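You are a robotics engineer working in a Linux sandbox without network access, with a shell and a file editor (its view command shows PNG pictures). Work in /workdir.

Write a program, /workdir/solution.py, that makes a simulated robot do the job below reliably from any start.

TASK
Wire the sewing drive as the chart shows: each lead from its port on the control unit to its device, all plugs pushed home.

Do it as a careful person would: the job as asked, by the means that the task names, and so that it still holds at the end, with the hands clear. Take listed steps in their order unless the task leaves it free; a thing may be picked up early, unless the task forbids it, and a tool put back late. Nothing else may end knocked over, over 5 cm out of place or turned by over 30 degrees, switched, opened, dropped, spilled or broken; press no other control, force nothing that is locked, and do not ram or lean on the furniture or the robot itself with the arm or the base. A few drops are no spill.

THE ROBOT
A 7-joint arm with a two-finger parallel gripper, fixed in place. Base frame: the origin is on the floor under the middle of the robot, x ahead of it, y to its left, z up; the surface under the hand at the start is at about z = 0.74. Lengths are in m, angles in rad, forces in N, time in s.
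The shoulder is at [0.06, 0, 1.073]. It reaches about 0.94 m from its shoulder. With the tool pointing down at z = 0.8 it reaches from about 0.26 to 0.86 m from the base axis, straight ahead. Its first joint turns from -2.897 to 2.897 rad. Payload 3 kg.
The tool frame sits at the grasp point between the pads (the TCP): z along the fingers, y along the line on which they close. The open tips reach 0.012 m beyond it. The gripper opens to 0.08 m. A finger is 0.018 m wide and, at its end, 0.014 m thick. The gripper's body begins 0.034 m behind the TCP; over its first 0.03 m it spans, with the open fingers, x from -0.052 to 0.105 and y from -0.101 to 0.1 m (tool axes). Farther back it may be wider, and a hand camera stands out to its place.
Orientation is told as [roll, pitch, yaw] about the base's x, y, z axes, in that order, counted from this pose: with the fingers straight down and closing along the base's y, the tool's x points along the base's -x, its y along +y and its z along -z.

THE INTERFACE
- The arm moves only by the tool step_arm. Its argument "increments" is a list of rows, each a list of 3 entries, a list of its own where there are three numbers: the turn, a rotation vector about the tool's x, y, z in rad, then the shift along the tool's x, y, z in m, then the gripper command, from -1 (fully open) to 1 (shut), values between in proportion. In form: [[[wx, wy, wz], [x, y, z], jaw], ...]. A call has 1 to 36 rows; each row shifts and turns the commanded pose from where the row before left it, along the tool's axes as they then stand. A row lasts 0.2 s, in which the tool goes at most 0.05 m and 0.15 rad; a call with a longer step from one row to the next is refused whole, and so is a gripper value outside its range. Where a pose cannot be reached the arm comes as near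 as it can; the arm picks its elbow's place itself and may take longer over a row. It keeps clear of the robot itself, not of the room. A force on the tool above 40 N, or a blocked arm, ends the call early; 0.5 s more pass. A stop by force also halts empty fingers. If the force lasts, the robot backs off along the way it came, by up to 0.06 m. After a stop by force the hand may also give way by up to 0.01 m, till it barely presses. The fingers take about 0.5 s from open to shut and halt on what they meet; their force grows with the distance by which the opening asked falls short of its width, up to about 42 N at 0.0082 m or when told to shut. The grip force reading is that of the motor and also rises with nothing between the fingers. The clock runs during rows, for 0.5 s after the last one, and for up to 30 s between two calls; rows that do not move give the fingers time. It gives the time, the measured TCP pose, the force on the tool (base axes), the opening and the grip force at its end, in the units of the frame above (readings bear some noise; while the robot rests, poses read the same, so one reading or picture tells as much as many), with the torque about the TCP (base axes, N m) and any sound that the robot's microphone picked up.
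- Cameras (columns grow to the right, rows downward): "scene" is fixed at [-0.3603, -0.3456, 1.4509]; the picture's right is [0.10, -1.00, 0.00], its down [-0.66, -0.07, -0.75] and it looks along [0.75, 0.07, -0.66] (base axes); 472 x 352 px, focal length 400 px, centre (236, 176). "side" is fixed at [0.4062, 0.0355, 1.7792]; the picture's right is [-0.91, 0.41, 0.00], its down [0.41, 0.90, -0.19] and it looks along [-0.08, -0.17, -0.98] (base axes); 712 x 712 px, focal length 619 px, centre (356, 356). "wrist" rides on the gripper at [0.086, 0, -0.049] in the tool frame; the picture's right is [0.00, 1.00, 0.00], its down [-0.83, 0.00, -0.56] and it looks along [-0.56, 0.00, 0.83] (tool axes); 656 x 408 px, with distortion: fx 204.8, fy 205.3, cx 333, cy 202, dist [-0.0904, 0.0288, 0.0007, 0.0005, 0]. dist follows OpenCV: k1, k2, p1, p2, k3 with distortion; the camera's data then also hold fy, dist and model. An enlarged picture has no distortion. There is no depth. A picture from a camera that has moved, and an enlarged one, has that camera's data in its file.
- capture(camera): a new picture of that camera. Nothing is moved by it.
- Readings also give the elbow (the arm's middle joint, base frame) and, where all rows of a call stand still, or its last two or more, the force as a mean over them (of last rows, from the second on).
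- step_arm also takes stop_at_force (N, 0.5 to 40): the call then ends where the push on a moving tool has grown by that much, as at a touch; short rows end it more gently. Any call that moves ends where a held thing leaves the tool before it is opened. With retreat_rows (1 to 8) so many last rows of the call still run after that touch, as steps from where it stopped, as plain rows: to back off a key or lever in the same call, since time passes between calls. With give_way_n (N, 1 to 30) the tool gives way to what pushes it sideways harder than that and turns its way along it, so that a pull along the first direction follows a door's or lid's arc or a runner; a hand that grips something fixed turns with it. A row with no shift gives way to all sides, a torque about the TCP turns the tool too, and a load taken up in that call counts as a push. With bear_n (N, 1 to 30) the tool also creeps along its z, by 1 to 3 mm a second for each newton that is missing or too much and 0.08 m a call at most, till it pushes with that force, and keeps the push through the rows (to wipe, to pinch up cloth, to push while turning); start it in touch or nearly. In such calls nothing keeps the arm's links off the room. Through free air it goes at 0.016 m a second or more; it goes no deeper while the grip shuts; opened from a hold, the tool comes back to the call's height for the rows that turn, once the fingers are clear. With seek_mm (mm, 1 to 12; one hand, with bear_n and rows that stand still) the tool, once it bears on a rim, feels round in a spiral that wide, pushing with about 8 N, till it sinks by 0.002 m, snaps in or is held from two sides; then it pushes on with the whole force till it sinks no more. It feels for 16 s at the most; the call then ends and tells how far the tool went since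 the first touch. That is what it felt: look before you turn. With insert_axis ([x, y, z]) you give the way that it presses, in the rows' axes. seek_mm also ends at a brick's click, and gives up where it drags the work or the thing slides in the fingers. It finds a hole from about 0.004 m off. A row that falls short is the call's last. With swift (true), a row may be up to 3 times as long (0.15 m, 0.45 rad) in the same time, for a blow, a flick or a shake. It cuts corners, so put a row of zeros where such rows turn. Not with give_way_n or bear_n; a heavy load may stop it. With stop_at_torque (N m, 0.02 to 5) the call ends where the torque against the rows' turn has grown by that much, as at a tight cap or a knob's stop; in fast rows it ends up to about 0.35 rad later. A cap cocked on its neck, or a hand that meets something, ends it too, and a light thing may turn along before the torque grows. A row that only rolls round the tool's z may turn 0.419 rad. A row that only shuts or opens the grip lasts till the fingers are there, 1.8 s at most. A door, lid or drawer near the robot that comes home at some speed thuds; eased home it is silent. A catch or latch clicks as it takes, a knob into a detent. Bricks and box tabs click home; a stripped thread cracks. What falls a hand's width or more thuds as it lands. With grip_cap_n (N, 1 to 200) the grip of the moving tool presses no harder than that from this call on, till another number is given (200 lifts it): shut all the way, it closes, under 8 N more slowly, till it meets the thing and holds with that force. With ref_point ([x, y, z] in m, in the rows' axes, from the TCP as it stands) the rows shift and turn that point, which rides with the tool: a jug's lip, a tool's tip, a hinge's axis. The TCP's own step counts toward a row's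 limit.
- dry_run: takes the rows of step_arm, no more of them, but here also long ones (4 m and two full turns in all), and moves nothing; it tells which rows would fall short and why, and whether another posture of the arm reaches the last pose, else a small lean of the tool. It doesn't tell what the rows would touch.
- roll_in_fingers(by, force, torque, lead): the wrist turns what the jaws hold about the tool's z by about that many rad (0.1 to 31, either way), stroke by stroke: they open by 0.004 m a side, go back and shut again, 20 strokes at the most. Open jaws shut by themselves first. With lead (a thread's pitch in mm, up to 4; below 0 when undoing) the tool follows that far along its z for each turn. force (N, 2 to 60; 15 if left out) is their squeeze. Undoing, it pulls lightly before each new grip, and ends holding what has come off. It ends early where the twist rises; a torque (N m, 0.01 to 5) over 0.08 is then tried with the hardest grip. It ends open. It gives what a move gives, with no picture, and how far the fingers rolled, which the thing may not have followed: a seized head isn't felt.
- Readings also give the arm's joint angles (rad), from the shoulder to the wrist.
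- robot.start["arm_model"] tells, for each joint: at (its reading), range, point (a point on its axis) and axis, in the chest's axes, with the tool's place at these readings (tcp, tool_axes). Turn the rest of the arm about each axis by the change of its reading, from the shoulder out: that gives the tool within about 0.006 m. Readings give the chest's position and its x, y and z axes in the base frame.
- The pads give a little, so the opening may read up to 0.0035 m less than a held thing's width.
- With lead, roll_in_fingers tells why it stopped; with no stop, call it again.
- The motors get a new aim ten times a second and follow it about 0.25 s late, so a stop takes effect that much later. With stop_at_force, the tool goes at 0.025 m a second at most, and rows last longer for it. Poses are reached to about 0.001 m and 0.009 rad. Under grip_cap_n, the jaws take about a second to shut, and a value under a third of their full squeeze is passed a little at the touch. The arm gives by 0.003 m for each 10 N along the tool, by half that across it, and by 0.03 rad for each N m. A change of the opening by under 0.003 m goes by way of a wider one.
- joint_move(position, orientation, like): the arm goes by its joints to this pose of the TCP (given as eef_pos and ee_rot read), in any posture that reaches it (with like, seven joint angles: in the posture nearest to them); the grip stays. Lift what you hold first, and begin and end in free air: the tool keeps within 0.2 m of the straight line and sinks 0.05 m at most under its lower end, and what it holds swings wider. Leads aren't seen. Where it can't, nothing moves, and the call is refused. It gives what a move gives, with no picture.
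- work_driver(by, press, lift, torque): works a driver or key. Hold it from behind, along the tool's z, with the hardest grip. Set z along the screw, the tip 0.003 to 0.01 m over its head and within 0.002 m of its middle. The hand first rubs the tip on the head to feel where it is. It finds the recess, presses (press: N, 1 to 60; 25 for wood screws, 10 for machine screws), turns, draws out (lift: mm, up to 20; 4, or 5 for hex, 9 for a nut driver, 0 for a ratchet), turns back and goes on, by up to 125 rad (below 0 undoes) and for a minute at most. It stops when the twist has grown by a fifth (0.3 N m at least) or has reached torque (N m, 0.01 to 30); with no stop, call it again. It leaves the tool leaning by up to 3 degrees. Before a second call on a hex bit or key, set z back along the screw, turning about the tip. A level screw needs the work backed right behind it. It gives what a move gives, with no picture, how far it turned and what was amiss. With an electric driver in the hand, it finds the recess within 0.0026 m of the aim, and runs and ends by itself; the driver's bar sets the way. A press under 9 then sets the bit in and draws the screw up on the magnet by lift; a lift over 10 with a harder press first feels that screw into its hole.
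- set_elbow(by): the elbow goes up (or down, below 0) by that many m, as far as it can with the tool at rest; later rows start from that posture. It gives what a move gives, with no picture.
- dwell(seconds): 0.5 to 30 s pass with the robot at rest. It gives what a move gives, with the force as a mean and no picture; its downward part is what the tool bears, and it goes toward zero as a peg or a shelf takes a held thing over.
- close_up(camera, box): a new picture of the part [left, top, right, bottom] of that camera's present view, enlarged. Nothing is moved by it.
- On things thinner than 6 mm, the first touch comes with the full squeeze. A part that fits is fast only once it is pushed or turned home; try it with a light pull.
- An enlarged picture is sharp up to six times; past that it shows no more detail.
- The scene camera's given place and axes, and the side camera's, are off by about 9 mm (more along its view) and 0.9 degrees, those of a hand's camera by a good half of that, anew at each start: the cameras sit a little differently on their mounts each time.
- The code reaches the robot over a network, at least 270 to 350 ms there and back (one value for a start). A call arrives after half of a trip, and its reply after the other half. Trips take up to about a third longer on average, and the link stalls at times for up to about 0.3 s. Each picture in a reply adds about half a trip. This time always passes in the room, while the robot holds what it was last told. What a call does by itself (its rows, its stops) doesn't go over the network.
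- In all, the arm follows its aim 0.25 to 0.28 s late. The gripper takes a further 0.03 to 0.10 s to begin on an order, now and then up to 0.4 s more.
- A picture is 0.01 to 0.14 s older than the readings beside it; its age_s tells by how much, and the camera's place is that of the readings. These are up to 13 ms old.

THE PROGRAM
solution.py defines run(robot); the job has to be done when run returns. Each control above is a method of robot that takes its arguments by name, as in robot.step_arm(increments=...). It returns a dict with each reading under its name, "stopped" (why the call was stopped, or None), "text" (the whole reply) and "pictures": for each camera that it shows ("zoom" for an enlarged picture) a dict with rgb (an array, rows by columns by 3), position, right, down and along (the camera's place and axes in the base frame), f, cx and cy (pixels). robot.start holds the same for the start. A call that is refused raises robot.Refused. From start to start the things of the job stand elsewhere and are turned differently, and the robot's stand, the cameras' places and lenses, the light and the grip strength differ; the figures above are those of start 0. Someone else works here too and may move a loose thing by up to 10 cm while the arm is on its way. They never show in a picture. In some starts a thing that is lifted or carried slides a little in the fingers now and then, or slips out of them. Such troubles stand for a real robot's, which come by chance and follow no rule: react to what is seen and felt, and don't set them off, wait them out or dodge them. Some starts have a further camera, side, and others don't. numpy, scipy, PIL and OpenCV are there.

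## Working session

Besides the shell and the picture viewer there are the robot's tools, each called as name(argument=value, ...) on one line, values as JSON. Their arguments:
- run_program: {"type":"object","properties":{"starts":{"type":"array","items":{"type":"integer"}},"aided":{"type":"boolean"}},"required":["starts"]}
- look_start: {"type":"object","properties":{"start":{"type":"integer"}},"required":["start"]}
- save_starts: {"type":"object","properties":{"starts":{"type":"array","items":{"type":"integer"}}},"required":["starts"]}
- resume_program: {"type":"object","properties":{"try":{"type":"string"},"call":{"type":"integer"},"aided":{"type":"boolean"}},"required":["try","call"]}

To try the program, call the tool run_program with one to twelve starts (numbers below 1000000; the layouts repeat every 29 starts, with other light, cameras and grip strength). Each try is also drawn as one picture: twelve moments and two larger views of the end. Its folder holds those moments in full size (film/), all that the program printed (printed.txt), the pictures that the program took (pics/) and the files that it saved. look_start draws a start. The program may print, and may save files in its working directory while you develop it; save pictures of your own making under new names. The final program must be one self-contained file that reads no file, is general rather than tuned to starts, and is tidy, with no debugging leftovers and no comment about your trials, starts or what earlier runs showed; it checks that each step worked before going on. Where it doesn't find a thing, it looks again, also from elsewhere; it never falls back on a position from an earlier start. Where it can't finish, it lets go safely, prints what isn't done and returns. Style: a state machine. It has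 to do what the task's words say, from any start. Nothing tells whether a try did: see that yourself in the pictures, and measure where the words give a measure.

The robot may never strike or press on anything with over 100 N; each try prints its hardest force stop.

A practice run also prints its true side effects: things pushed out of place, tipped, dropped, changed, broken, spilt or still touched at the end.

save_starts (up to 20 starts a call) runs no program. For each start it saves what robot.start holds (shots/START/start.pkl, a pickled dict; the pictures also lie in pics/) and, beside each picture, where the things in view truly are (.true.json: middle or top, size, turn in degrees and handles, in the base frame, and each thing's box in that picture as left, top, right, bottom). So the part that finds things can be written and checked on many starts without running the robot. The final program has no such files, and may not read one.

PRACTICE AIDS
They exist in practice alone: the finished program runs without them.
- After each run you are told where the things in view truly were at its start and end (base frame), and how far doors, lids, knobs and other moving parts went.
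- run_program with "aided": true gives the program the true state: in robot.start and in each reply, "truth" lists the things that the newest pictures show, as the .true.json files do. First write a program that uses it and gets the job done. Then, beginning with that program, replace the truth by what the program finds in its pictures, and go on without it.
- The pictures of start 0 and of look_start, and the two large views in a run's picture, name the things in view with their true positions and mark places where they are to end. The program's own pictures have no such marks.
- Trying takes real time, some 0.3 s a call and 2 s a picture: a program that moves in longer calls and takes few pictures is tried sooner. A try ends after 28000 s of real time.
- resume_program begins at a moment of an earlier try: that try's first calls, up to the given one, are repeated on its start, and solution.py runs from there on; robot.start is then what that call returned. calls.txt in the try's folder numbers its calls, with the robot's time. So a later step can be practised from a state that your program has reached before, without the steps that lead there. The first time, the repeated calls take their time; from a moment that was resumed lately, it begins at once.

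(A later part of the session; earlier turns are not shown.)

View /workdir/v/a.jpg

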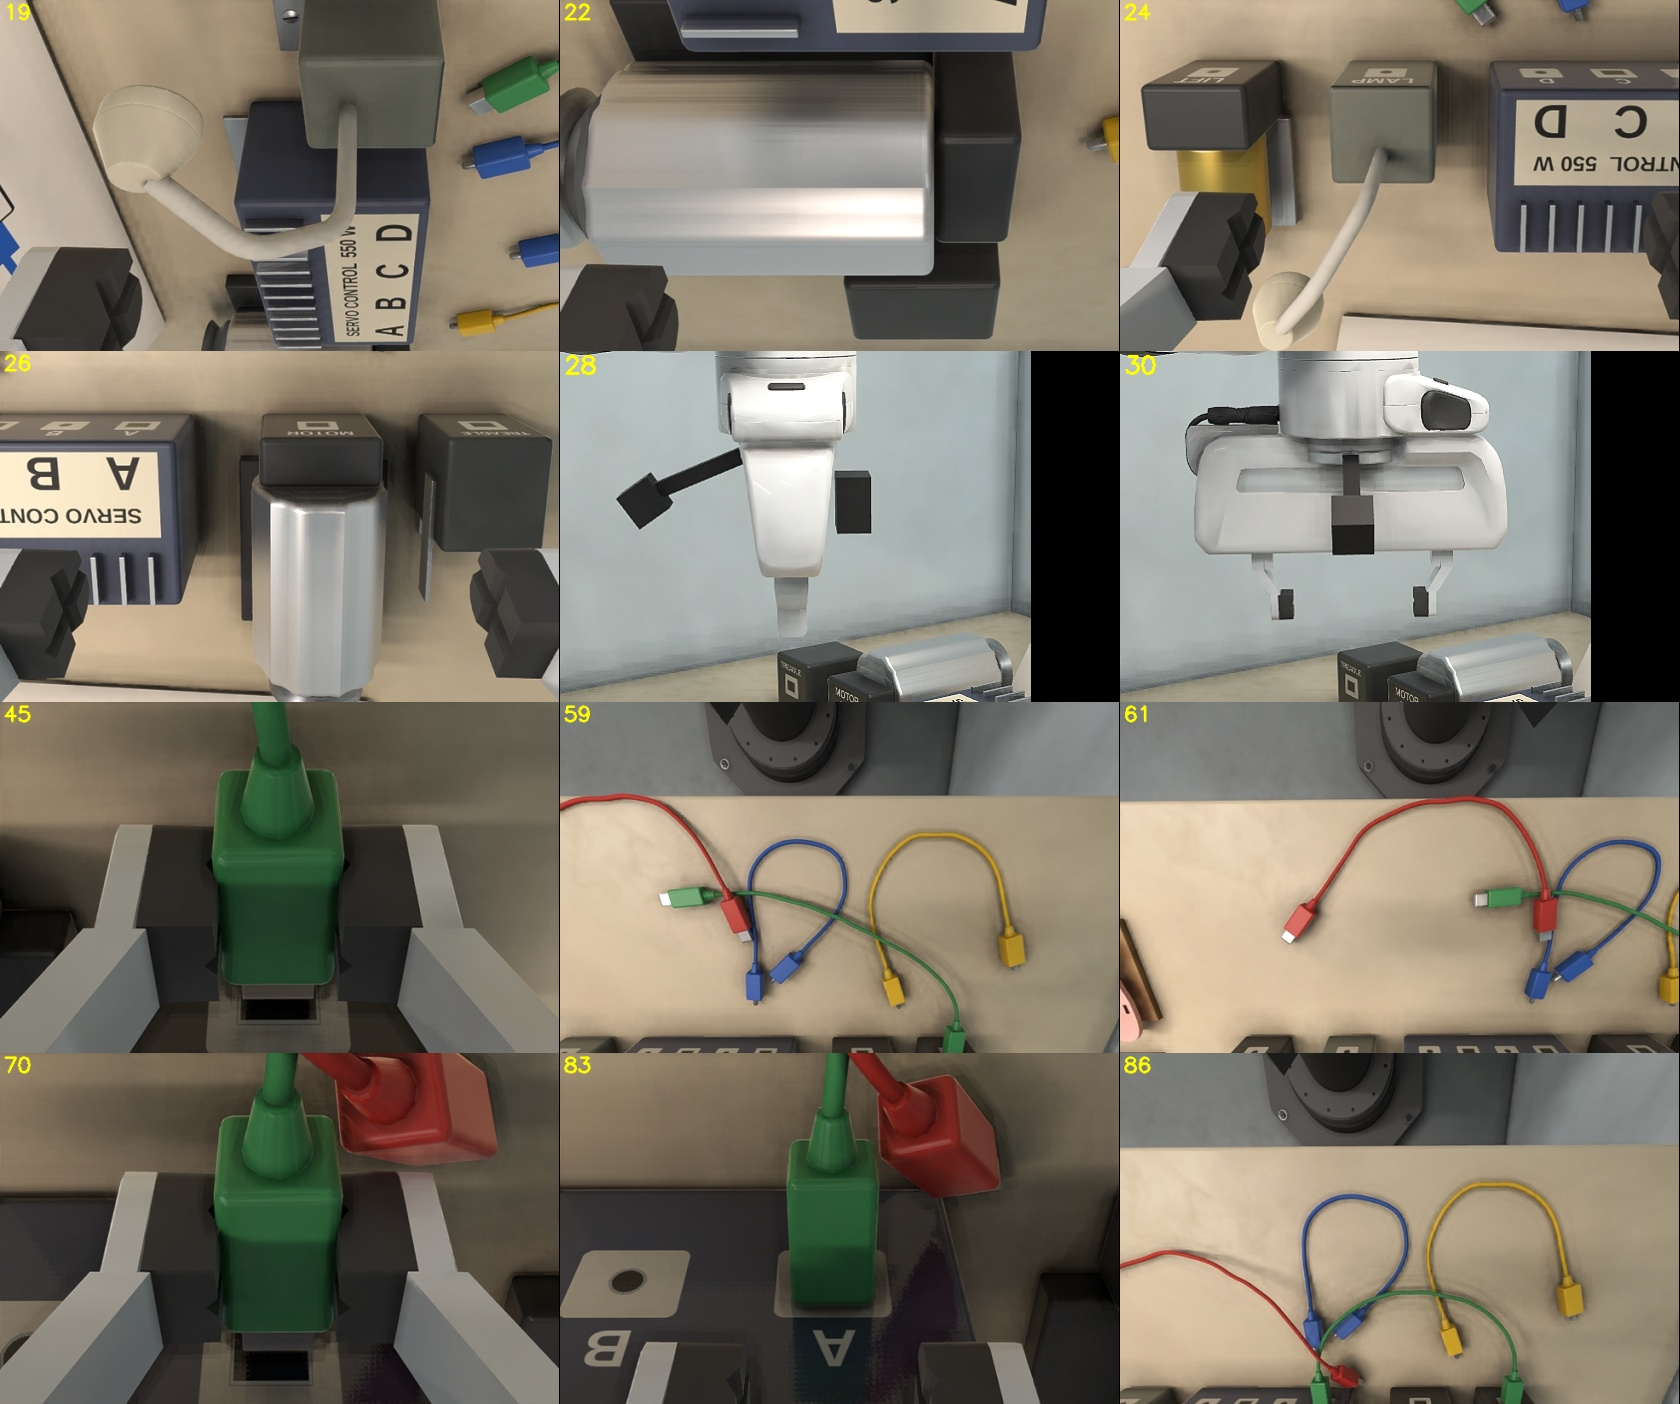

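```bash
cd /workdir && ls && wc -l src/* && cat src/a_geometry.py src/b_arm.py
```

```text
base.py
body.py
dev.py
lib.py
m2.py
mk.sh
mont.py
pics
runs
sheet.py
shots
solution.py
src
start0
t1.py
t2.py
t3.py
t4.py
t5.py
v
  130 src/a_geometry.py
   84 src/b_arm.py
  137 src/c_sockets.py
  193 src/d_plugs.py
   54 src/z_dev1.py
  125 src/z_dev2.py
  101 src/z_prims.py
   26 src/z_spy.py
  850 total
import itertools

import cv2
import numpy as np
from scipy import ndimage
from scipy.optimize import least_squares
from scipy.spatial.transform import Rotation

# ---------------------------------------------------------------- the job

# The wiring chart: colour of the lead -> (port on the control unit, device).
CHART = {"green": ("A", "treadle"), "yellow": ("B", "lamp"),
         "red": ("C", "motor"), "blue": ("D", "lift")}
PORTS = ("A", "B", "C", "D")
ROW = ("treadle", "motor") + PORTS + ("lamp", "lift")   # sockets from left to right
FLAT_LEADS = ("green", "red")                           # flat tips; the others are round

# Sizes of the parts (m).
NOMINAL_TABLE_Z = 0.74
SOCKET_HEIGHT = 0.036
PORT_PITCH = 0.044
PLATE_HALF = np.array([0.012, 0.010])
PLUG_HALF = np.array([0.016, 0.0085, 0.008])            # the plug's body: length, width, height
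PLUG_ROUNDING = 0.002
CONE_LENGTH = 0.010
TIP_LENGTH = {"green": 0.013, "red": 0.013, "yellow": 0.010, "blue": 0.010}

# The leads' colours as (log red/green, log blue/green), relative to the bench top.
CHROMA = {"green": (-0.66, -0.31), "yellow": (0.13, -1.02), "red": (0.86, 0.03), "blue": (-0.52, 0.72)}
COLOURS = tuple(CHROMA)

# The wrist camera's nominal place and axes (right, down, along) in the tool frame.
MOUNT_P = np.array([0.0859, 0.0, -0.0488])
MOUNT_R = np.array([[0.0, -0.8269, -0.5624], [1.0, 0.0, 0.0], [0.0, -0.5624, 0.8269]])

UP = np.array([0.0, 0.0, 1.0])
POINTING_DOWN = np.diag([-1.0, 1.0, -1.0])


class Trouble(Exception):
    """A step did not work."""


# ---------------------------------------------------------------- geometry

def turn(vector):
    return Rotation.from_rotvec(vector).as_matrix()


def turn_vector(matrix):
    return Rotation.from_matrix(matrix).as_rotvec()


def attitude(yaw, pitch=0.0, roll=0.0):
    """Axes (ahead, left, up) of a thing heading along yaw, its nose raised by pitch."""
    return Rotation.from_euler("ZYX", [yaw, -pitch, roll]).as_matrix()


def tool_axes(yaw, pitch=0.0, roll=0.0):
    """Tool axes with the camera behind, the fingers leaning ahead by pitch."""
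    return attitude(yaw, 0.0, roll) @ attitude(0.0, pitch) @ POINTING_DOWN


def heading(yaw):
    return np.array([np.cos(yaw), np.sin(yaw), 0.0])


def bearing(vector):
    return float(np.arctan2(vector[1], vector[0]))


def wrap(angle):
    return (angle + np.pi) % (2 * np.pi) - np.pi


def norm(vector, axis=-1):
    return np.linalg.norm(vector, axis=axis)


class View:
    """A picture without distortion, with the camera's pose corrected by the calibration."""

    def __init__(self, picture, correction=np.zeros(6)):
        self.rgb = np.asarray(picture["rgb"])
        self.f = float(picture["f"])
        self.centre = np.array([picture["cx"], picture["cy"]]) - 0.5
        self.given_p = np.array(picture["position"], float)
        given = np.array([picture["right"], picture["down"], picture["along"]], float).T
        self.given_axes = Rotation.from_matrix(given).as_matrix()
        self.correct(correction)

    def correct(self, correction):
        self.p = self.given_p + self.given_axes @ correction[:3]
        self.axes = self.given_axes @ turn(correction[3:6])

    def tool_pose(self):
        axes = self.given_axes @ MOUNT_R.T
        return self.given_p - axes @ MOUNT_P, axes

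    def project(self, points):
        local = (points - self.p) @ self.axes
        return local[..., :2] / np.maximum(local[..., 2:], 1e-4) * self.f + self.centre

    def rays(self, pixels):
        flat = (np.asarray(pixels, float) - self.centre) / self.f
        return flat @ self.axes[:, :2].T + self.axes[:, 2]

    def on_level(self, pixels, z):
        rays = self.rays(pixels)
        return self.p + rays * ((z - self.p[2]) / np.minimum(rays[..., 2:], -1e-3))

    def shows(self, pixels, margin=0):
        size = np.array(self.rgb.shape[1::-1])
        return np.all((pixels >= margin) & (pixels <= size - 1 - margin), axis=-1)


def sample(image, pixels):
    """Bilinear samples of an image at a two-dimensional array of pixels."""
    pixels = pixels.astype(np.float32)
    return cv2.remap(image, pixels[..., 0], pixels[..., 1], cv2.INTER_LINEAR,
                     borderMode=cv2.BORDER_REPLICATE)


def peak(profile):
    """Place of a profile's maximum, finer than its samples."""
    k = int(np.clip(np.argmax(profile), 1, len(profile) - 2))
    before, top, after = profile[k - 1:k + 2]
    curve = before - 2 * top + after
    return k + (np.clip(0.5 * (before - after) / curve, -1, 1) if curve < 0 else 0.0)


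# ---------------------------------------------------------------- the arm

class Arm:
    """Cartesian moves, the gripper and the wrist camera."""

    def __init__(self, robot):
        self.robot = robot
        self.jaw = -1.0
        self.correction = np.zeros(6)
        self.lens = robot.start["pictures"]["wrist"]
        self._read(robot.start)

    def _read(self, reply):
        self.reply = reply
        self.p = np.array(reply["eef_pos"], float)
        self.axes = Rotation.from_euler("xyz", reply["ee_rot"]).as_matrix() @ POINTING_DOWN
        self.joints = np.array(reply["joint angles"], float)
        self.force = np.array(reply["force"], float)
        self.width = float(reply["width"])
        return reply

    def _rows(self, poses, step, turn_step):
        rows, p, axes = [], self.p, self.axes
        for next_p, next_axes in poses:
            spin = turn_vector(axes.T @ next_axes)
            count = max(1, int(np.ceil(max(norm(next_p - p) / step, norm(spin) / turn_step))))
            for _ in range(count):
                rows.append([(spin / count).tolist(), (axes.T @ (next_p - p) / count).tolist(), self.jaw])
                axes = axes @ turn(spin / count)
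            p = next_p
        return rows

    def send(self, rows, **options):
        return self._read(self.robot.step_arm(increments=rows, **options))

    def follow(self, poses, step=0.04, turn_step=0.12, **options):
        """Go through the poses on straight lines. True if the last one was reached."""
        rows = self._rows(poses, step, turn_step)
        for first in range(0, len(rows), 36):
            reply = self.send(rows[first:first + 36], **options)
            if reply["stopped"] or "out of reach" in reply["text"]:
                break
        p, axes = poses[-1]
        return (not reply["stopped"] and norm(self.p - p) < 0.005
                and norm(turn_vector(self.axes.T @ axes)) < 0.04)

    def go(self, p, axes=None, **options):
        return self.follow([(p, self.axes if axes is None else axes)], **options)

    def take_posture(self, p, axes):
        """Joint move, in free air, to the posture with the elbow up."""
        around = bearing(p)
        twist = wrap(around - bearing(-axes[:, 0]) + 0.8) - 0.8
        angles = Rotation.from_matrix(axes @ POINTING_DOWN).as_euler("xyz")
        try:
            self._read(self.robot.joint_move(position=p.tolist(), orientation=angles.tolist(),
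                                             like=[around, -0.3, 0.0, 2.5, 0.0, 0.95, twist]))
        except self.robot.Refused:
            return False
        return norm(self.p - p) < 0.01

    def set_opening(self, width, **options):
        self.jaw = float(np.clip(1.0 - width / 0.04, -1.0, 1.0))
        return self.send([[[0, 0, 0], [0, 0, 0], self.jaw]] * 2, **options)

    def look(self, points):
        """An enlarged wrist picture that frames these points."""
        camera_axes = self.axes @ MOUNT_R
        camera_p = self.p + self.axes @ MOUNT_P + camera_axes @ self.correction[:3]
        local = (np.reshape(points, (-1, 3)) - camera_p) @ camera_axes @ turn(self.correction[3:])
        flat = local[:, :2] / np.maximum(local[:, 2:], 0.01)
        r2 = np.minimum(np.sum(flat ** 2, axis=1, keepdims=True), 4.0)
        k1, k2 = self.lens["dist"][:2]
        pixels = flat * (1 + k1 * r2 + k2 * r2 ** 2) * self.lens["f"] + [self.lens["cx"], self.lens["cy"]]
        size = np.array(self.lens["rgb"].shape[1::-1], float)
        pixels = np.clip(pixels, 0, size)
        half = size / 2 * np.clip(np.max(np.ptp(pixels, axis=0) / size), 1 / 6, 1.0)
        middle = np.clip((pixels.min(0) + pixels.max(0)) / 2, half, size - half)
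        box = np.r_[middle - half, middle + half].round().astype(int).tolist()
        view = View(self.robot.close_up(camera="wrist", box=box)["pictures"]["zoom"], self.correction)
        self.p, self.axes = view.tool_pose()
        return view
```

```bash
cd /workdir && cat src/c_sockets.py src/d_plugs.py
```

```text
# ---------------------------------------------------------------- seeing the sockets

class Socket:
    """The middle of a socket's plate and the heading along which a plug goes in."""

    def __init__(self, p, yaw):
        self.p, self.yaw = np.array(p, float), float(yaw)

    def on_face(self, across, up):
        left = heading(self.yaw + np.pi / 2)
        return self.p + np.asarray(across)[..., None] * left + np.asarray(up)[..., None] * UP

    def corners(self, scale=1.0):
        signs = np.array([[-1, -1], [1, -1], [1, 1], [-1, 1]])
        return self.on_face(*(signs * PLATE_HALF * scale).T)


def find_plates(view, z):
    """Places, at height z, of light four-sided plates with a dark hole in the middle."""
    grey = cv2.GaussianBlur(view.rgb.astype(np.float32).mean(2), (0, 0), 0.6)
    places = []
    for level in np.geomspace(20, 245, 30):
        contours, tree = cv2.findContours((grey > level).astype(np.uint8), cv2.RETR_CCOMP,
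                                          cv2.CHAIN_APPROX_NONE)
        for hole, links in zip(contours, [] if tree is None else tree[0]):
            if links[3] < 0:
                continue
            rim = contours[links[3]]
            outer, inner = cv2.moments(rim), cv2.moments(hole)
            area = outer["m00"]
            if area < 50 or not 0.03 < inner["m00"] / area < 0.45:
                continue
            middle = np.array([outer["m10"], outer["m01"]]) / area
            hole_middle = np.array([inner["m10"], inner["m01"]]) / inner["m00"]
            if (norm(middle - hole_middle) > 0.09 * np.sqrt(area)
                    or area < 0.88 * cv2.contourArea(cv2.convexHull(rim))):
                continue
            place = view.on_level(middle, z)
            ray = view.rays(middle)
            depth = (place - view.p) @ view.axes[:, 2]
            size = np.sqrt(area / norm(ray[:2])) * depth / view.f
            if 0.0145 < size < 0.026 and all(norm(place - other) > 0.01 for other in places):
                places.append(place)
    return places


def find_ports(plates):
    """The control unit's ports among plates: four in a line, evenly spaced."""
    plates = np.reshape(plates, (-1, 3))
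    for left, right in itertools.permutations(plates, 2):
        yaw = bearing(left - right) - np.pi / 2
        ports = np.linspace(left, right, len(PORTS))
        if (abs(norm(left - right) / (3 * PORT_PITCH) - 1) < 0.1 and heading(yaw) @ left > 0
                and norm(plates[:, None] - ports).min(0).max() < 0.005):
            return {name: Socket(p, yaw) for name, p in zip(PORTS, ports)}
    return None


def measure_plate(view, socket, reach):
    """Pixels of a plate's corners, sought within reach of where they are expected, or None."""
    cell = 1e-4
    half = (PLATE_HALF / cell).round().astype(int)
    margin = 15
    extent = half + margin + int(reach / cell)
    across, up = np.meshgrid(*(np.arange(-e, e + 1) * cell for e in extent))
    grey = view.rgb.astype(np.float32).mean(2)
    patch = np.log(sample(grey, view.project(socket.on_face(across, up))) + 10)
    pattern = np.zeros(2 * (half[::-1] + margin) + 1, np.float32)
    pattern[margin:-margin, margin:-margin] = 1
    x, y = half + margin
    pattern[y - 35:y + 36, x - 40:x + 41] = 0
    _, match, _, corner = cv2.minMaxLoc(cv2.matchTemplate(patch, pattern, cv2.TM_CCOEFF_NORMED))
    if match < 0.5:
        return None
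    middle = np.array(corner) + half + margin
    patch = cv2.GaussianBlur(np.exp(patch), (0, 0), 2)
    lines = {}
    for axis, side in itertools.product((0, 1), (-1, 1)):
        slope = -side * np.gradient(patch, axis=1 - axis)
        slope = slope if axis == 0 else slope.T
        places = middle[1 - axis] + np.arange(-half[1 - axis] + 25, half[1 - axis] - 24, 5)
        first = middle[axis] + side * half[axis] - margin
        edge = np.array([first + peak(slope[k, first:first + 2 * margin + 1]) for k in places])
        line = np.polyfit(places, edge, 1)
        if np.std(edge - np.polyval(line, places)) > 1.2:
            return None
        lines[axis, side] = line
    found = []
    for sx, sy in ((-1, -1), (1, -1), (1, 1), (-1, 1)):
        (a, b), (c, d) = lines[0, sx], lines[1, sy]
        x = (a * d + b) / (1 - a * c)
        found.append([x, c * x + d])
    pixels = view.project(socket.on_face(*((np.array(found) - extent) * cell).T))
    return pixels if view.shows(pixels, 2).all() else None


def adjust(sightings, sockets, correction):
    """Fit the camera's correction and the sockets to (view, socket name, corner pixels) triples.

    Returns the correction, the sockets and each sighting's misfit in pixels."""
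    devices = [name for name in sockets if name not in PORTS]
    unit = np.mean([sockets[name].p for name in PORTS], axis=0)
    guess = np.r_[correction, unit, sockets["A"].yaw,
                  np.ravel([np.r_[sockets[name].p[:2], sockets[name].yaw] for name in devices])]
    spread = np.r_[[0.01] * 3, [0.02] * 3, [0.03, 0.03, 0.03, 0.2], [0.03, 0.03, 0.2] * len(devices)]

    def unpack(x):
        control = Socket(x[6:9], x[9])
        found = {name: Socket(control.on_face((1.5 - k) * PORT_PITCH, 0.0), x[9])
                 for k, name in enumerate(PORTS)}
        for name, (px, py, yaw) in zip(devices, x[10:].reshape(-1, 3)):
            found[name] = Socket([px, py, x[8]], yaw)
        return found

    def misfit(x):
        corners = {name: socket.corners() for name, socket in unpack(x).items()}
        for view in {view for view, _, _ in sightings}:
            view.correct(x[:6])
        errors = [(view.project(corners[name]) - pixels).ravel() for view, name, pixels in sightings]
        return np.concatenate(errors + [0.3 * (x - guess) / spread])

    x = least_squares(misfit, guess, x_scale=spread, loss="soft_l1", f_scale=0.7).x
    errors = misfit(x)[:8 * len(sightings)].reshape(-1, 8)
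    return x[:6], unpack(x), np.sqrt(np.mean(errors ** 2, axis=1))


def guess_direction(picture):
    """Bearing of the green and blue things that a fixed camera shows within the arm's reach."""
    view = View(picture)
    logs = np.log(cv2.GaussianBlur(view.rgb, (0, 0), 0.8).astype(np.float32) + 8)
    r, g, b = np.moveaxis(logs - np.median(logs - logs.mean(2, keepdims=True), axis=(0, 1)), 2, 0)
    rows, columns = np.nonzero((g - np.maximum(r, b) > 0.25) | ((b - r > 0.7) & (b - g > 0.3)))
    places = view.on_level(np.c_[columns, rows], NOMINAL_TABLE_Z)
    places = places[norm(places[:, :2]) < 0.7]
    return bearing(np.median(places, axis=0)) if len(places) > 10 else 0.0


# ---------------------------------------------------------------- seeing the leads

class Bench:
    """Frame on the bench top, under the middle of the ports: (ahead, left, up)."""

    def __init__(self, sockets):
        self.yaw = bearing(sockets[ROW[0]].p - sockets[ROW[-1]].p) - np.pi / 2
        self.axes = attitude(self.yaw)
        self.origin = np.mean([sockets[name].p for name in PORTS], axis=0) - SOCKET_HEIGHT * UP
        self.z = self.origin[2]
        self.colour = None

    def world(self, ahead, left, up=0.0):
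        return self.origin + np.stack(np.broadcast_arrays(ahead, left, up), axis=-1) @ self.axes.T

    def local(self, points):
        return (points - self.origin) @ self.axes

    def learn_colour(self, view):
        ahead, left = np.meshgrid(np.linspace(-0.2, -0.04, 40), np.linspace(-0.2, 0.2, 80))
        pixels = view.project(self.world(ahead, left))
        self.colour = np.median(sample(view.rgb, pixels)[view.shows(pixels)], axis=0)


class Plug:
    """The middle of a plug's body and its axes (towards the tip, left, up)."""

    def __init__(self, colour, p, axes):
        self.colour, self.p, self.axes = colour, np.array(p, float), axes

    @property
    def yaw(self):
        return bearing(self.axes[:, 0])

    def world(self, points):
        return self.p + np.asarray(points) @ self.axes.T

    def box(self, margin=0.0):
        return self.world(np.array(list(itertools.product((-1, 1), repeat=3))) * (PLUG_HALF + margin))

    def moved(self, change):
        return Plug(self.colour, self.world(change[:3]), self.axes @ turn(change[3:]))


def paint_labels(view, bench):
    """For each pixel 1 + the index of the lead's colour that it shows, or 0."""
    logs = np.log((cv2.GaussianBlur(view.rgb.astype(np.float32), (0, 0), 0.7) + 4) / (bench.colour + 4))
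    chroma = logs[..., [0, 2]] - logs[..., [1]]
    labels = np.zeros(view.rgb.shape[:2], np.uint8)
    for index, colour in enumerate(COLOURS):
        x, y = np.array(CHROMA[colour]) / np.sum(np.square(CHROMA[colour]))
        along, across = chroma @ [x, y], chroma @ [-y, x]
        labels[(along > 0.56) & (np.abs(across) < 0.4 * along)] = index + 1
    return labels


def outline(plug, eye):
    """Points on the outline of a plug's rounded body as seen from eye, with their normals (plug frame)."""
    eye = (eye - plug.p) @ plug.axes
    core = PLUG_HALF - PLUG_ROUNDING
    points, normals = [], []
    for axis in range(3):
        others = [k for k in range(3) if k != axis]
        for signs in itertools.product((-1, 1), repeat=2):
            offset = eye[others] - core[others] * signs
            opening = np.arccos(min(1.0, PLUG_ROUNDING / norm(offset)))
            for angle in (bearing(offset) - opening, bearing(offset) + opening):
                normal = np.zeros(3)
                normal[others] = heading(angle)[:2]
                if np.any(normal[others] * signs < 0):
                    continue
                for along in np.linspace(-core[axis], core[axis], int(core[axis] / 0.0005)):
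                    point = PLUG_ROUNDING * normal
                    point[others] += core[others] * signs
                    point[axis] = along
                    points.append(point)
                    normals.append(normal)
    return np.array(points), np.array(normals)


def fit_plug(view, bench, guess, spread, reach, usable=None):
    """Fit a plug's outline to the picture.

    spread is how far (m, rad, plug frame) the plug may be from the guess, reach how far (m) edges
    are sought, and usable picks the outline points to trust. Returns the plug and the share of
    the outline that was met."""
    labels = paint_labels(view, bench)
    own = (labels == COLOURS.index(guess.colour) + 1).astype(np.float32)
    tint = np.exp([CHROMA[guess.colour][0], 0.0, CHROMA[guess.colour][1]])
    strength = (view.rgb / bench.colour @ (tint - tint.mean())).astype(np.float32)
    strength = cv2.GaussianBlur(strength, (0, 0), 0.7)
    change, plug, met = np.zeros(6), guess, 0.0
    for shrink in (1.0, 1.0, 0.5, 0.3, 0.2):
        points, normals = outline(plug, view.p)
        if usable is not None:
            keep = usable(plug.world(points))
            points, normals = points[keep], normals[keep]
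        if len(points) < 8:
            return guess, 0.0
        scale = view.f / max((plug.p - view.p) @ view.axes[:, 2], 0.02)
        pixels = view.project(plug.world(points))
        outward = normals @ plug.axes.T @ view.axes[:, :2]
        outward /= norm(outward)[:, None]
        span = max(2, int(0.001 * scale)) * 2
        count = int(max(reach * shrink * scale, 2.5) * 2) + span
        steps = np.arange(-count, count + 1) / 2
        lines = pixels[:, None] + steps[:, None] * outward[:, None]
        total = np.cumsum(sample(own, lines), axis=1)
        drop = (2 * total[:, span:-span] - total[:, :-2 * span] - total[:, 2 * span:]) / span
        best = np.argmax(drop - 0.2 * np.abs(steps[span:-span]) / steps[-1], axis=1)
        seen = (drop[np.arange(len(best)), best] > 0.6) & view.shows(pixels, 2)
        if seen.sum() < 8:
            return guess, 0.0
        slope = -np.gradient(sample(strength, lines), axis=1)
        offsets = np.array([steps[k] + peak(row[k:k + 2 * span + 1]) / 2 for row, k in zip(slope, best)])
        edges = pixels + offsets[:, None] * outward
        noise = np.hypot(0.6, 0.0001 * scale)

        def misfit(x):
            gaps = view.project(guess.moved(x).world(points[seen])) - edges[seen]
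            return np.sum(gaps * outward[seen], axis=1)

        tolerance = max(noise, 0.3 * reach * shrink ** 2 * scale)
        change = least_squares(
            lambda x: np.r_[np.arcsinh(misfit(x) / tolerance) * tolerance / noise / 3, x / spread],
            change, x_scale=spread, max_nfev=15).x
        plug = guess.moved(change)
        met = np.sum(np.abs(misfit(change)) < 2.5 * noise) / len(points)
    return plug, met


LYING = np.array([0.01, 0.01, 0.0005, 0.02, 0.02, 0.3])     # spread of a plug that lies on the bench


def find_plugs(view, bench, colour, ignore=()):
    """Plugs of one colour that lie on the bench in this picture, as (match, plug), the best first."""
    cell, radius = 0.001, 42
    labels = paint_labels(view, bench)
    for plug in ignore:
        hull = cv2.convexHull(view.project(plug.box(0.003)).astype(np.int32))
        cv2.fillConvexPoly(labels, hull, len(COLOURS) + 1)
    eye = bench.local(view.p)
    corner = np.array([-0.36, eye[1] - 0.36])
    left, ahead = np.meshgrid(np.arange(720) * cell + corner[1], np.arange(420) * cell + corner[0])
    pixels = view.project(bench.world(ahead, left, PLUG_HALF[2]))
    plan = cv2.remap(labels, pixels.astype(np.float32), None, cv2.INTER_NEAREST)
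    own = (plan == COLOURS.index(colour) + 1) & (ahead < 0.012)
    evidence = np.where(own, 1.0, np.where((plan == 0) & view.shows(pixels), -1.0, 0.0)).astype(np.float32)
    evidence = np.pad(evidence, radius + 8)
    mass = cv2.blur(own.astype(np.float32), (17, 17))
    found = []
    for _ in range(4):
        _, amount, _, (column, row) = cv2.minMaxLoc(mass)
        if amount < 0.5:
            break
        cv2.circle(mass, (column, row), 18, 0.0, -1)
        spot = corner + np.array([row, column]) * cell
        patch = evidence[row:row + 2 * radius + 17, column:column + 2 * radius + 17]
        slant = (spot - eye[:2]) / (eye[2] - PLUG_HALF[2]) * PLUG_HALF[2]
        trials = []
        for yaw in np.radians(np.arange(0, 360, 8)):
            pattern = plug_pattern(yaw, slant / cell, radius, cell)
            _, match, _, (dx, dy) = cv2.minMaxLoc(cv2.matchTemplate(patch, pattern, cv2.TM_CCORR))
            trials.append((match, yaw, spot + (np.array([dy, dx]) - 8) * cell))
        match, yaw, place = max(trials, key=lambda trial: trial[0])
        plug = Plug(colour, bench.world(*place, PLUG_HALF[2]), attitude(bench.yaw + yaw))
        if match > 0.5 and all(norm(plug.p - other.p) > 0.014 for _, other in found):
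            plug, met = fit_plug(view, bench, plug, LYING, 0.004)
            if met > 0.3:
                found.append((match, plug))
    return sorted(found, key=lambda item: -item[0])


def plug_pattern(yaw, slant, radius, cell):
    """Weights for a plug seen from above at a slant: + on the body and its cone, - around them."""
    axes = attitude(yaw)[:2, :2]

    def draw(image, points, shifts, value):
        points = np.concatenate([np.array(points) @ axes.T / cell + shift for shift in shifts]) + radius
        cv2.fillConvexPoly(image, cv2.convexHull((points[:, ::-1] * 16).astype(np.int32)), value, shift=4)

    length, width = PLUG_HALF[:2] - 0.0008
    body, tail = (np.zeros((2 * radius + 1,) * 2, np.uint8) for _ in range(2))
    draw(body, list(itertools.product((-length, length), (-width, width))), (slant * 0.8, -slant * 0.8), 1)
    rear = -length - CONE_LENGTH
    draw(tail, [(-length, -0.004), (-length, 0.004), (rear, 0.002), (rear, -0.002)], [0], 1)
    draw(tail, list(itertools.product((rear, rear - 0.008), (-0.001, 0.001))), [0], 1)
    tail &= 1 - body
    around = cv2.dilate(body, np.ones((11, 11))) & (1 - cv2.dilate(body | tail, np.ones((3, 3))))
    return (0.45 * body / body.sum() + 0.2 * tail / max(tail.sum(), 40)
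            - 0.35 * around / around.sum()).astype(np.float32)
```

```bash
cd /workdir && cat src/z_spy.py src/z_dev2.py dev.py mk.sh sheet.py
```

```text
import pickle, time
LOG = open('log.txt', 'w')
def log(*a):
    print(*a, file=LOG); LOG.flush()
class Spy:
    def __init__(s, robot):
        s._r = robot; s.start = robot.start; s.Refused = robot.Refused; s.n = 0; s.truth=None
    def __getattr__(s, name):
        fn = getattr(s._r, name)
        def call(**kw):
            try: r = fn(**kw)
            except s.Refused as e:
                log('   REFUSED', name, e); raise
            s.n += 1
            if 'truth' in r and r.get('pictures'): s.truth = r['truth']
            if 'eef_pos' in r:
                extra = [l for l in r['text'].split('\n') if l.split(':')[0] not in ('time','eef_pos','ee_rot','force','ft_torque','width','grasp_force','joint angles','elbow',"joints allow a turn about the tool's z of",'chest position','chest axes')]
                log('   #%d %s t=%s p=%s q=%s F=%s w=%s %s' % (s.n, name, r['time'], r['eef_pos'], np.round(r['joint angles'],2).tolist(), r['force'], r['width'], extra or ''))
            elif 'pictures' in r:
                for c, p in r['pictures'].items():
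                    pickle.dump((s.n, c, {k: v for k, v in p.items() if k != 'rgb'}, cv2.imencode('.png', np.asarray(p['rgb'])[..., ::-1])[1], r.get('truth')), PICS); PICS.flush()
                log('   #%d %s %s' % (s.n, name, kw.get('camera')))
            return r
        return call
PICS = open('pics.pkl', 'wb')
class W:
    def __init__(s, robot):
        s.robot = robot; s.arm = arm = Arm(robot)
        yaw = guess_direction(robot.start['pictures']['scene'])
        arm.take_posture(0.40*heading(yaw)+1.0*UP, tool_axes(yaw))
        z = NOMINAL_TABLE_Z + SOCKET_HEIGHT
        c = 0.52*heading(yaw) + z*UP
        v = arm.look([c + a*heading(yaw) + b*heading(yaw+np.pi/2) for a in (-.1,.1) for b in (-.22,.22)])
        s.sockets = find_ports(find_plates(v, z))
        views = []
        def visit(X, pts, az, el, d, pitch, roll):
            y = s.sockets['A'].yaw + az
            R = tool_axes(y, pitch, roll)
            arm.go(X - d*attitude(y, -el)[:,0] - R@MOUNT_P, R)
            return arm.look(pts)
        def adj(reach):
            S = [(v, n, measure_plate(v, s.sockets[n], reach)) for v, names in views for n in names]
            S = [x for x in S if x[2] is not None]
            arm.correction, s.sockets, err = adjust(S, s.sockets, arm.correction)
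            log('cal', arm.correction.round(4), len(S), err.max().round(2))
        X = np.mean([s.sockets[n].p for n in PORTS], 0)
        for spec in [(.45,.85,.175,.1,.3),(.2,.97,.16,-.15,-.25),(0,.75,.17,.15,0),(-.45,.85,.175,.1,-.3),(-.2,.97,.16,-.15,.25)]:
            views.append((visit(X, [s.sockets[n].corners(1.8) for n in PORTS], *spec), PORTS))
        adj(0.012)
        mid = Socket(np.mean([s.sockets[n].p for n in PORTS], 0), s.sockets['A'].yaw)
        for names, side in ((ROW[:2], 1), (ROW[-2:], -1)):
            v = visit(mid.on_face(side*0.22, 0), mid.on_face(side*np.array([.12,.32]), [-.03,.03]), 0, .85, .17, 0, 0)
            P = [p for p in find_plates(v, mid.p[2]) if abs((p-mid.p)@heading(mid.yaw)) < 0.03 and side*(p-mid.p)@heading(mid.yaw+np.pi/2) > 0.1]
            P.sort(key=lambda p: -p@heading(mid.yaw+np.pi/2)); assert len(P) == 2
            for n, p in zip(names, P): s.sockets[n] = Socket(p, mid.yaw)
            views.append((v, names))
        adj(0.003)
        s.b = Bench(s.sockets)
        for n, k in s.sockets.items(): log(n, s.b.local(k.p).round(4), round(k.yaw-s.b.yaw, 4))
        pickle.dump(dict(cal=arm.correction, sockets={n:(k.p,k.yaw) for n,k in s.sockets.items()}), open('log.pkl','wb'))
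        s.home = []
    def survey(s, us=(0, -0.24, 0.24)):
        b, arm = s.b, s.arm; found = {c: [] for c in COLOURS}
        for u in us:
            arm.go(b.world(-0.11, u, 0.21), tool_axes(b.yaw, -0.2))
            v = arm.look([b.world(a, u+c) for a in (-.32,.02) for c in (-.2,.2)])
            if b.colour is None: b.learn_colour(v)
            for c in COLOURS: found[c] += find_plugs(v, b, c, s.home)
        out = {}
        for c in COLOURS:
            out[c] = []
            for m, p in sorted(found[c], key=lambda x: -x[0]):
                if all(norm(p.p-o.p) > 0.014 for o in out[c]): out[c].append(p)
            out[c].sort(key=lambda p: -b.local(p.p)[1])
            log('survey', c, [(b.local(p.p)[:2].round(3).tolist(), round(np.degrees(wrap(p.yaw-b.yaw)))) for p in out[c]])
        return out
    def truth(s, colour):
        log('  truth', [(s.b.local(np.array(t['centre'])).round(4).tolist(), round(np.degrees(wrap(np.radians(t['yaw']+90)-s.b.yaw))), t['tilt'], t['foot_top_z']) for t in s.robot.truth or [] if t['name'] == colour+' plug'])
    def grasp(s, plug, pitch=0.0):
        arm, b = s.arm, s.b
        R = tool_axes(plug.yaw, pitch); arm.jaw = 1 - 0.028/0.04
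        arm.follow([(plug.p + 0.11*UP, R), (plug.p + 0.05*UP, R)])
        v = arm.look(plug.box(0.012))
        plug, met = fit_plug(v, b, plug, LYING, 0.004); log('pregrasp', b.local(plug.p).round(4), met)
        R = tool_axes(plug.yaw, pitch); p = plug.world([-0.002, 0, 0]); p[2] = b.z + 0.017
        arm.follow([(p + 0.02*UP, R), (p, R)], step=0.01, stop_at_force=6)
        arm.set_opening(0); log('width', arm.width)
        s.rel = Plug(plug.colour, (plug.p - p) @ R, R.T @ plug.axes)
    def held(s):
        arm = s.arm
        g = Plug(s.rel.colour, arm.p + arm.axes @ s.rel.p, arm.axes @ s.rel.axes)
        v = arm.look(g.box(0.006))
        g = Plug(s.rel.colour, arm.p + arm.axes @ s.rel.p, arm.axes @ s.rel.axes)
        def usable(P):
            q = (P - arm.p) @ arm.axes
            return (np.abs(q[:,1]) < 0.0065) | (q[:,0] > 0.010)
        p, met = fit_plug(v, s.b, g, np.array([.004,.001,.004,.01,.2,.01]), 0.003, usable)
        s.rel = Plug(p.colour, (p.p - arm.p) @ arm.axes, arm.axes.T @ p.axes)
        log('held', (s.rel.p*1e3).round(2), turn_vector(POINTING_DOWN @ s.rel.axes).round(3), round(met,2)); s.truth(p.colour)
        return p
    def tool_for(s, p, axes):
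        R = axes @ s.rel.axes.T
        return p - R @ s.rel.p, R
    def insert(s, name):
        arm, k = s.arm, s.sockets[name]; c = s.rel.colour
        n = heading(s.b.yaw); A = attitude(s.b.yaw)
        at = lambda gap: k.p - (PLUG_HALF[0] + gap)*n
        arm.go(*s.tool_for(at(TIP_LENGTH[c]+0.006), A), step=0.02)
        for _ in range(3):
            p = s.held()
            tip = (p.world([PLUG_HALF[0]+TIP_LENGTH[c],0,0]) - k.p) @ A
            log('tip err', (tip*1e3).round(2), turn_vector(A.T@p.axes).round(3))
            if norm(tip[1:]) < 0.0004: break
            arm.go(*s.tool_for(at(TIP_LENGTH[c]+0.004), A))
        for F in (3, 6, 20):
            arm.go(*s.tool_for(at(-0.003), A), step=0.002, stop_at_force=F)
            p = s.held(); log('pushed', F, ((p.p - at(0)) @ A*1e3).round(2), arm.force @ A)
        arm.go(arm.p - 0.003*n, step=0.001, stop_at_force=3)
        p = s.held(); log('pulled', ((p.p - at(0)) @ A*1e3).round(2), arm.force @ A)
        arm.set_opening(0.026)
        arm.go(arm.p + 0.04*UP, step=0.02)
        v = arm.look(p.box(0.012))
        p, met = fit_plug(v, s.b, Plug(c, at(0), A), np.array([.005,.001,.001,.05,.05,.05]), 0.004)
        log('home', ((p.p - at(0)) @ A*1e3).round(2), met); s.truth(c)
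        s.home.append(p)
        arm.go(arm.p + 0.04*UP - 0.05*n)
def run(robot):
    robot = Spy(robot); w = W(robot); arm, b = w.arm, w.b
    arm.go(b.world(-0.05, -0.25, 0.24), tool_axes(b.yaw+0.8))
    arm.go(b.world(0.03, -0.27, 0.2), tool_axes(b.yaw+np.pi/2, 0.2)); arm.look([b.world(a,-0.16,h) for a in (-.03,.15) for h in (0,.16)])
    arm.go(b.world(-0.05, -0.0, 0.24), tool_axes(b.yaw+np.pi/2, 0.2))
    arm.go(b.world(0.03, 0.05, 0.17), tool_axes(b.yaw+np.pi/2, 0.2)); arm.look([b.world(a,0.17,h) for a in (-.03,.15) for h in (0,.1)])
    arm.go(b.world(-0.02, -0.12, 0.25), tool_axes(b.yaw, -0.4)); arm.look([b.world(a,u,0.06) for a in (-.03,.15) for u in (-.3,.0)])
    arm.go(b.world(-0.02, 0.15, 0.25), tool_axes(b.yaw, -0.4)); arm.look([b.world(a,u,0.06) for a in (-.03,.15) for u in (.3,.0)])
    sc = View(robot.start['pictures']['scene'])
    X = b.world(-0.15, 0, 0.2)
    for dy in (np.pi/2, 0):
        arm.go(X, tool_axes(bearing(X - sc.p) + dy - (np.pi if dy else 0)*(wrap(bearing(X - sc.p) + dy - b.yaw) > 2.5)))
        u = sc.project(X + 0.05*UP); h = 0.16*sc.f/norm(X - sc.p)
        robot.close_up(camera='scene', box=[int(u[0]-h), int(u[1]-h*.75), int(u[0]+h), int(u[1]+h*.75)])
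        log('handpose', arm.p.tolist(), arm.axes.tolist())
    P = w.survey()
    w.grasp(P['green'][0]); arm.go(arm.p + 0.07*UP, step=0.02); w.held()
    arm.follow([w.tool_for(b.world(-0.17, 0.275, 0.08), attitude(b.yaw+0.6)), w.tool_for(b.world(-0.07, 0.275, 0.045), attitude(b.yaw))], step=0.02)
    w.insert('treadle')
    P = w.survey((0.15,-0.1)); w.truth('green')
    w.grasp(P['green'][-1]); arm.go(arm.p + 0.05*UP, step=0.02); w.held()
    arm.follow([w.tool_for(b.world(-0.08, 0.066, 0.05), attitude(b.yaw))], step=0.02)
    w.insert('A')
    w.survey((0.15,))
import json,glob,cv2,numpy as np,pickle
import lib
def load(f,cal=np.zeros(6)):
    d=json.load(open(f[:-4]+'.json')); d['rgb']=cv2.imread(f)[...,::-1].copy(); return lib.View(d,cal)
def zooms(run): return sorted(glob.glob(run+'/pics/*zoom.png'),key=lambda f:int(f.split('/')[-1].split('_')[0]))
def pics(run,cal=None):
    if cal is None:
        try: cal=pickle.load(open(run+'/log.pkl','rb'))['cal']
        except Exception: cal=np.zeros(6)
    out={};f=open(run+'/pics.pkl','rb')
    while True:
        try: n,c,d,png,truth=pickle.load(f)
        except Exception: break
        d['rgb']=cv2.imdecode(png,1)[...,::-1].copy(); v=lib.View(d,cal if d['rgb'].shape[1]==656 else np.zeros(6)); v.truth=truth; out[n]=v
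    return out
def bench(run):
    L=pickle.load(open(run+'/log.pkl','rb')); S={n:lib.Socket(*s) for n,s in L['sockets'].items()}
    b=lib.Bench(S); b.colour=L.get('colour'); return b,S
def show(run,ns,cols=3,w=560,out='v/a.jpg'):
    from sheet import sheet
    P=pics(run);ims=[]
    for n in ns:
        im=P[n].rgb[...,::-1].copy();cv2.putText(im,str(n),(4,22),0,0.8,(0,255,255),2);ims.append(im)
    sheet(ims,out,cols,(w,w*412//656))
cat src/[a-y]_*.py > lib.py
if [ -n "$1" ]; then cat lib.py src/z_spy.py src/$1 > solution.py; else cp lib.py solution.py; fi
import sys,glob,cv2,numpy as np
def sheet(files,out,cols=3,size=(656,412)):
    ims=[]
    for f in files:
        a=cv2.imread(f) if isinstance(f,str) else f
        s=min(size[0]/a.shape[1],size[1]/a.shape[0]); a=cv2.resize(a,None,fx=s,fy=s,interpolation=cv2.INTER_AREA if s<1 else cv2.INTER_CUBIC)
        im=np.zeros((size[1],size[0],3),np.uint8); a=a[:size[1],:size[0]]; im[:a.shape[0],:a.shape[1]]=a
        if isinstance(f,str): cv2.putText(im,f.split('/')[-1][:-4],(4,16),0,0.5,(0,255,255),1)
        ims.append(im)
    while len(ims)%cols: ims.append(0*ims[0])
    cv2.imwrite(out,np.vstack([np.hstack(ims[k:k+cols]) for k in range(0,len(ims),cols)]))
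if __name__=='__main__':
    cols=int(sys.argv[1]); w=int(sys.argv[2])
    sheet(sys.argv[3:],'v/a.jpg',cols,(w,w*412//656))
```

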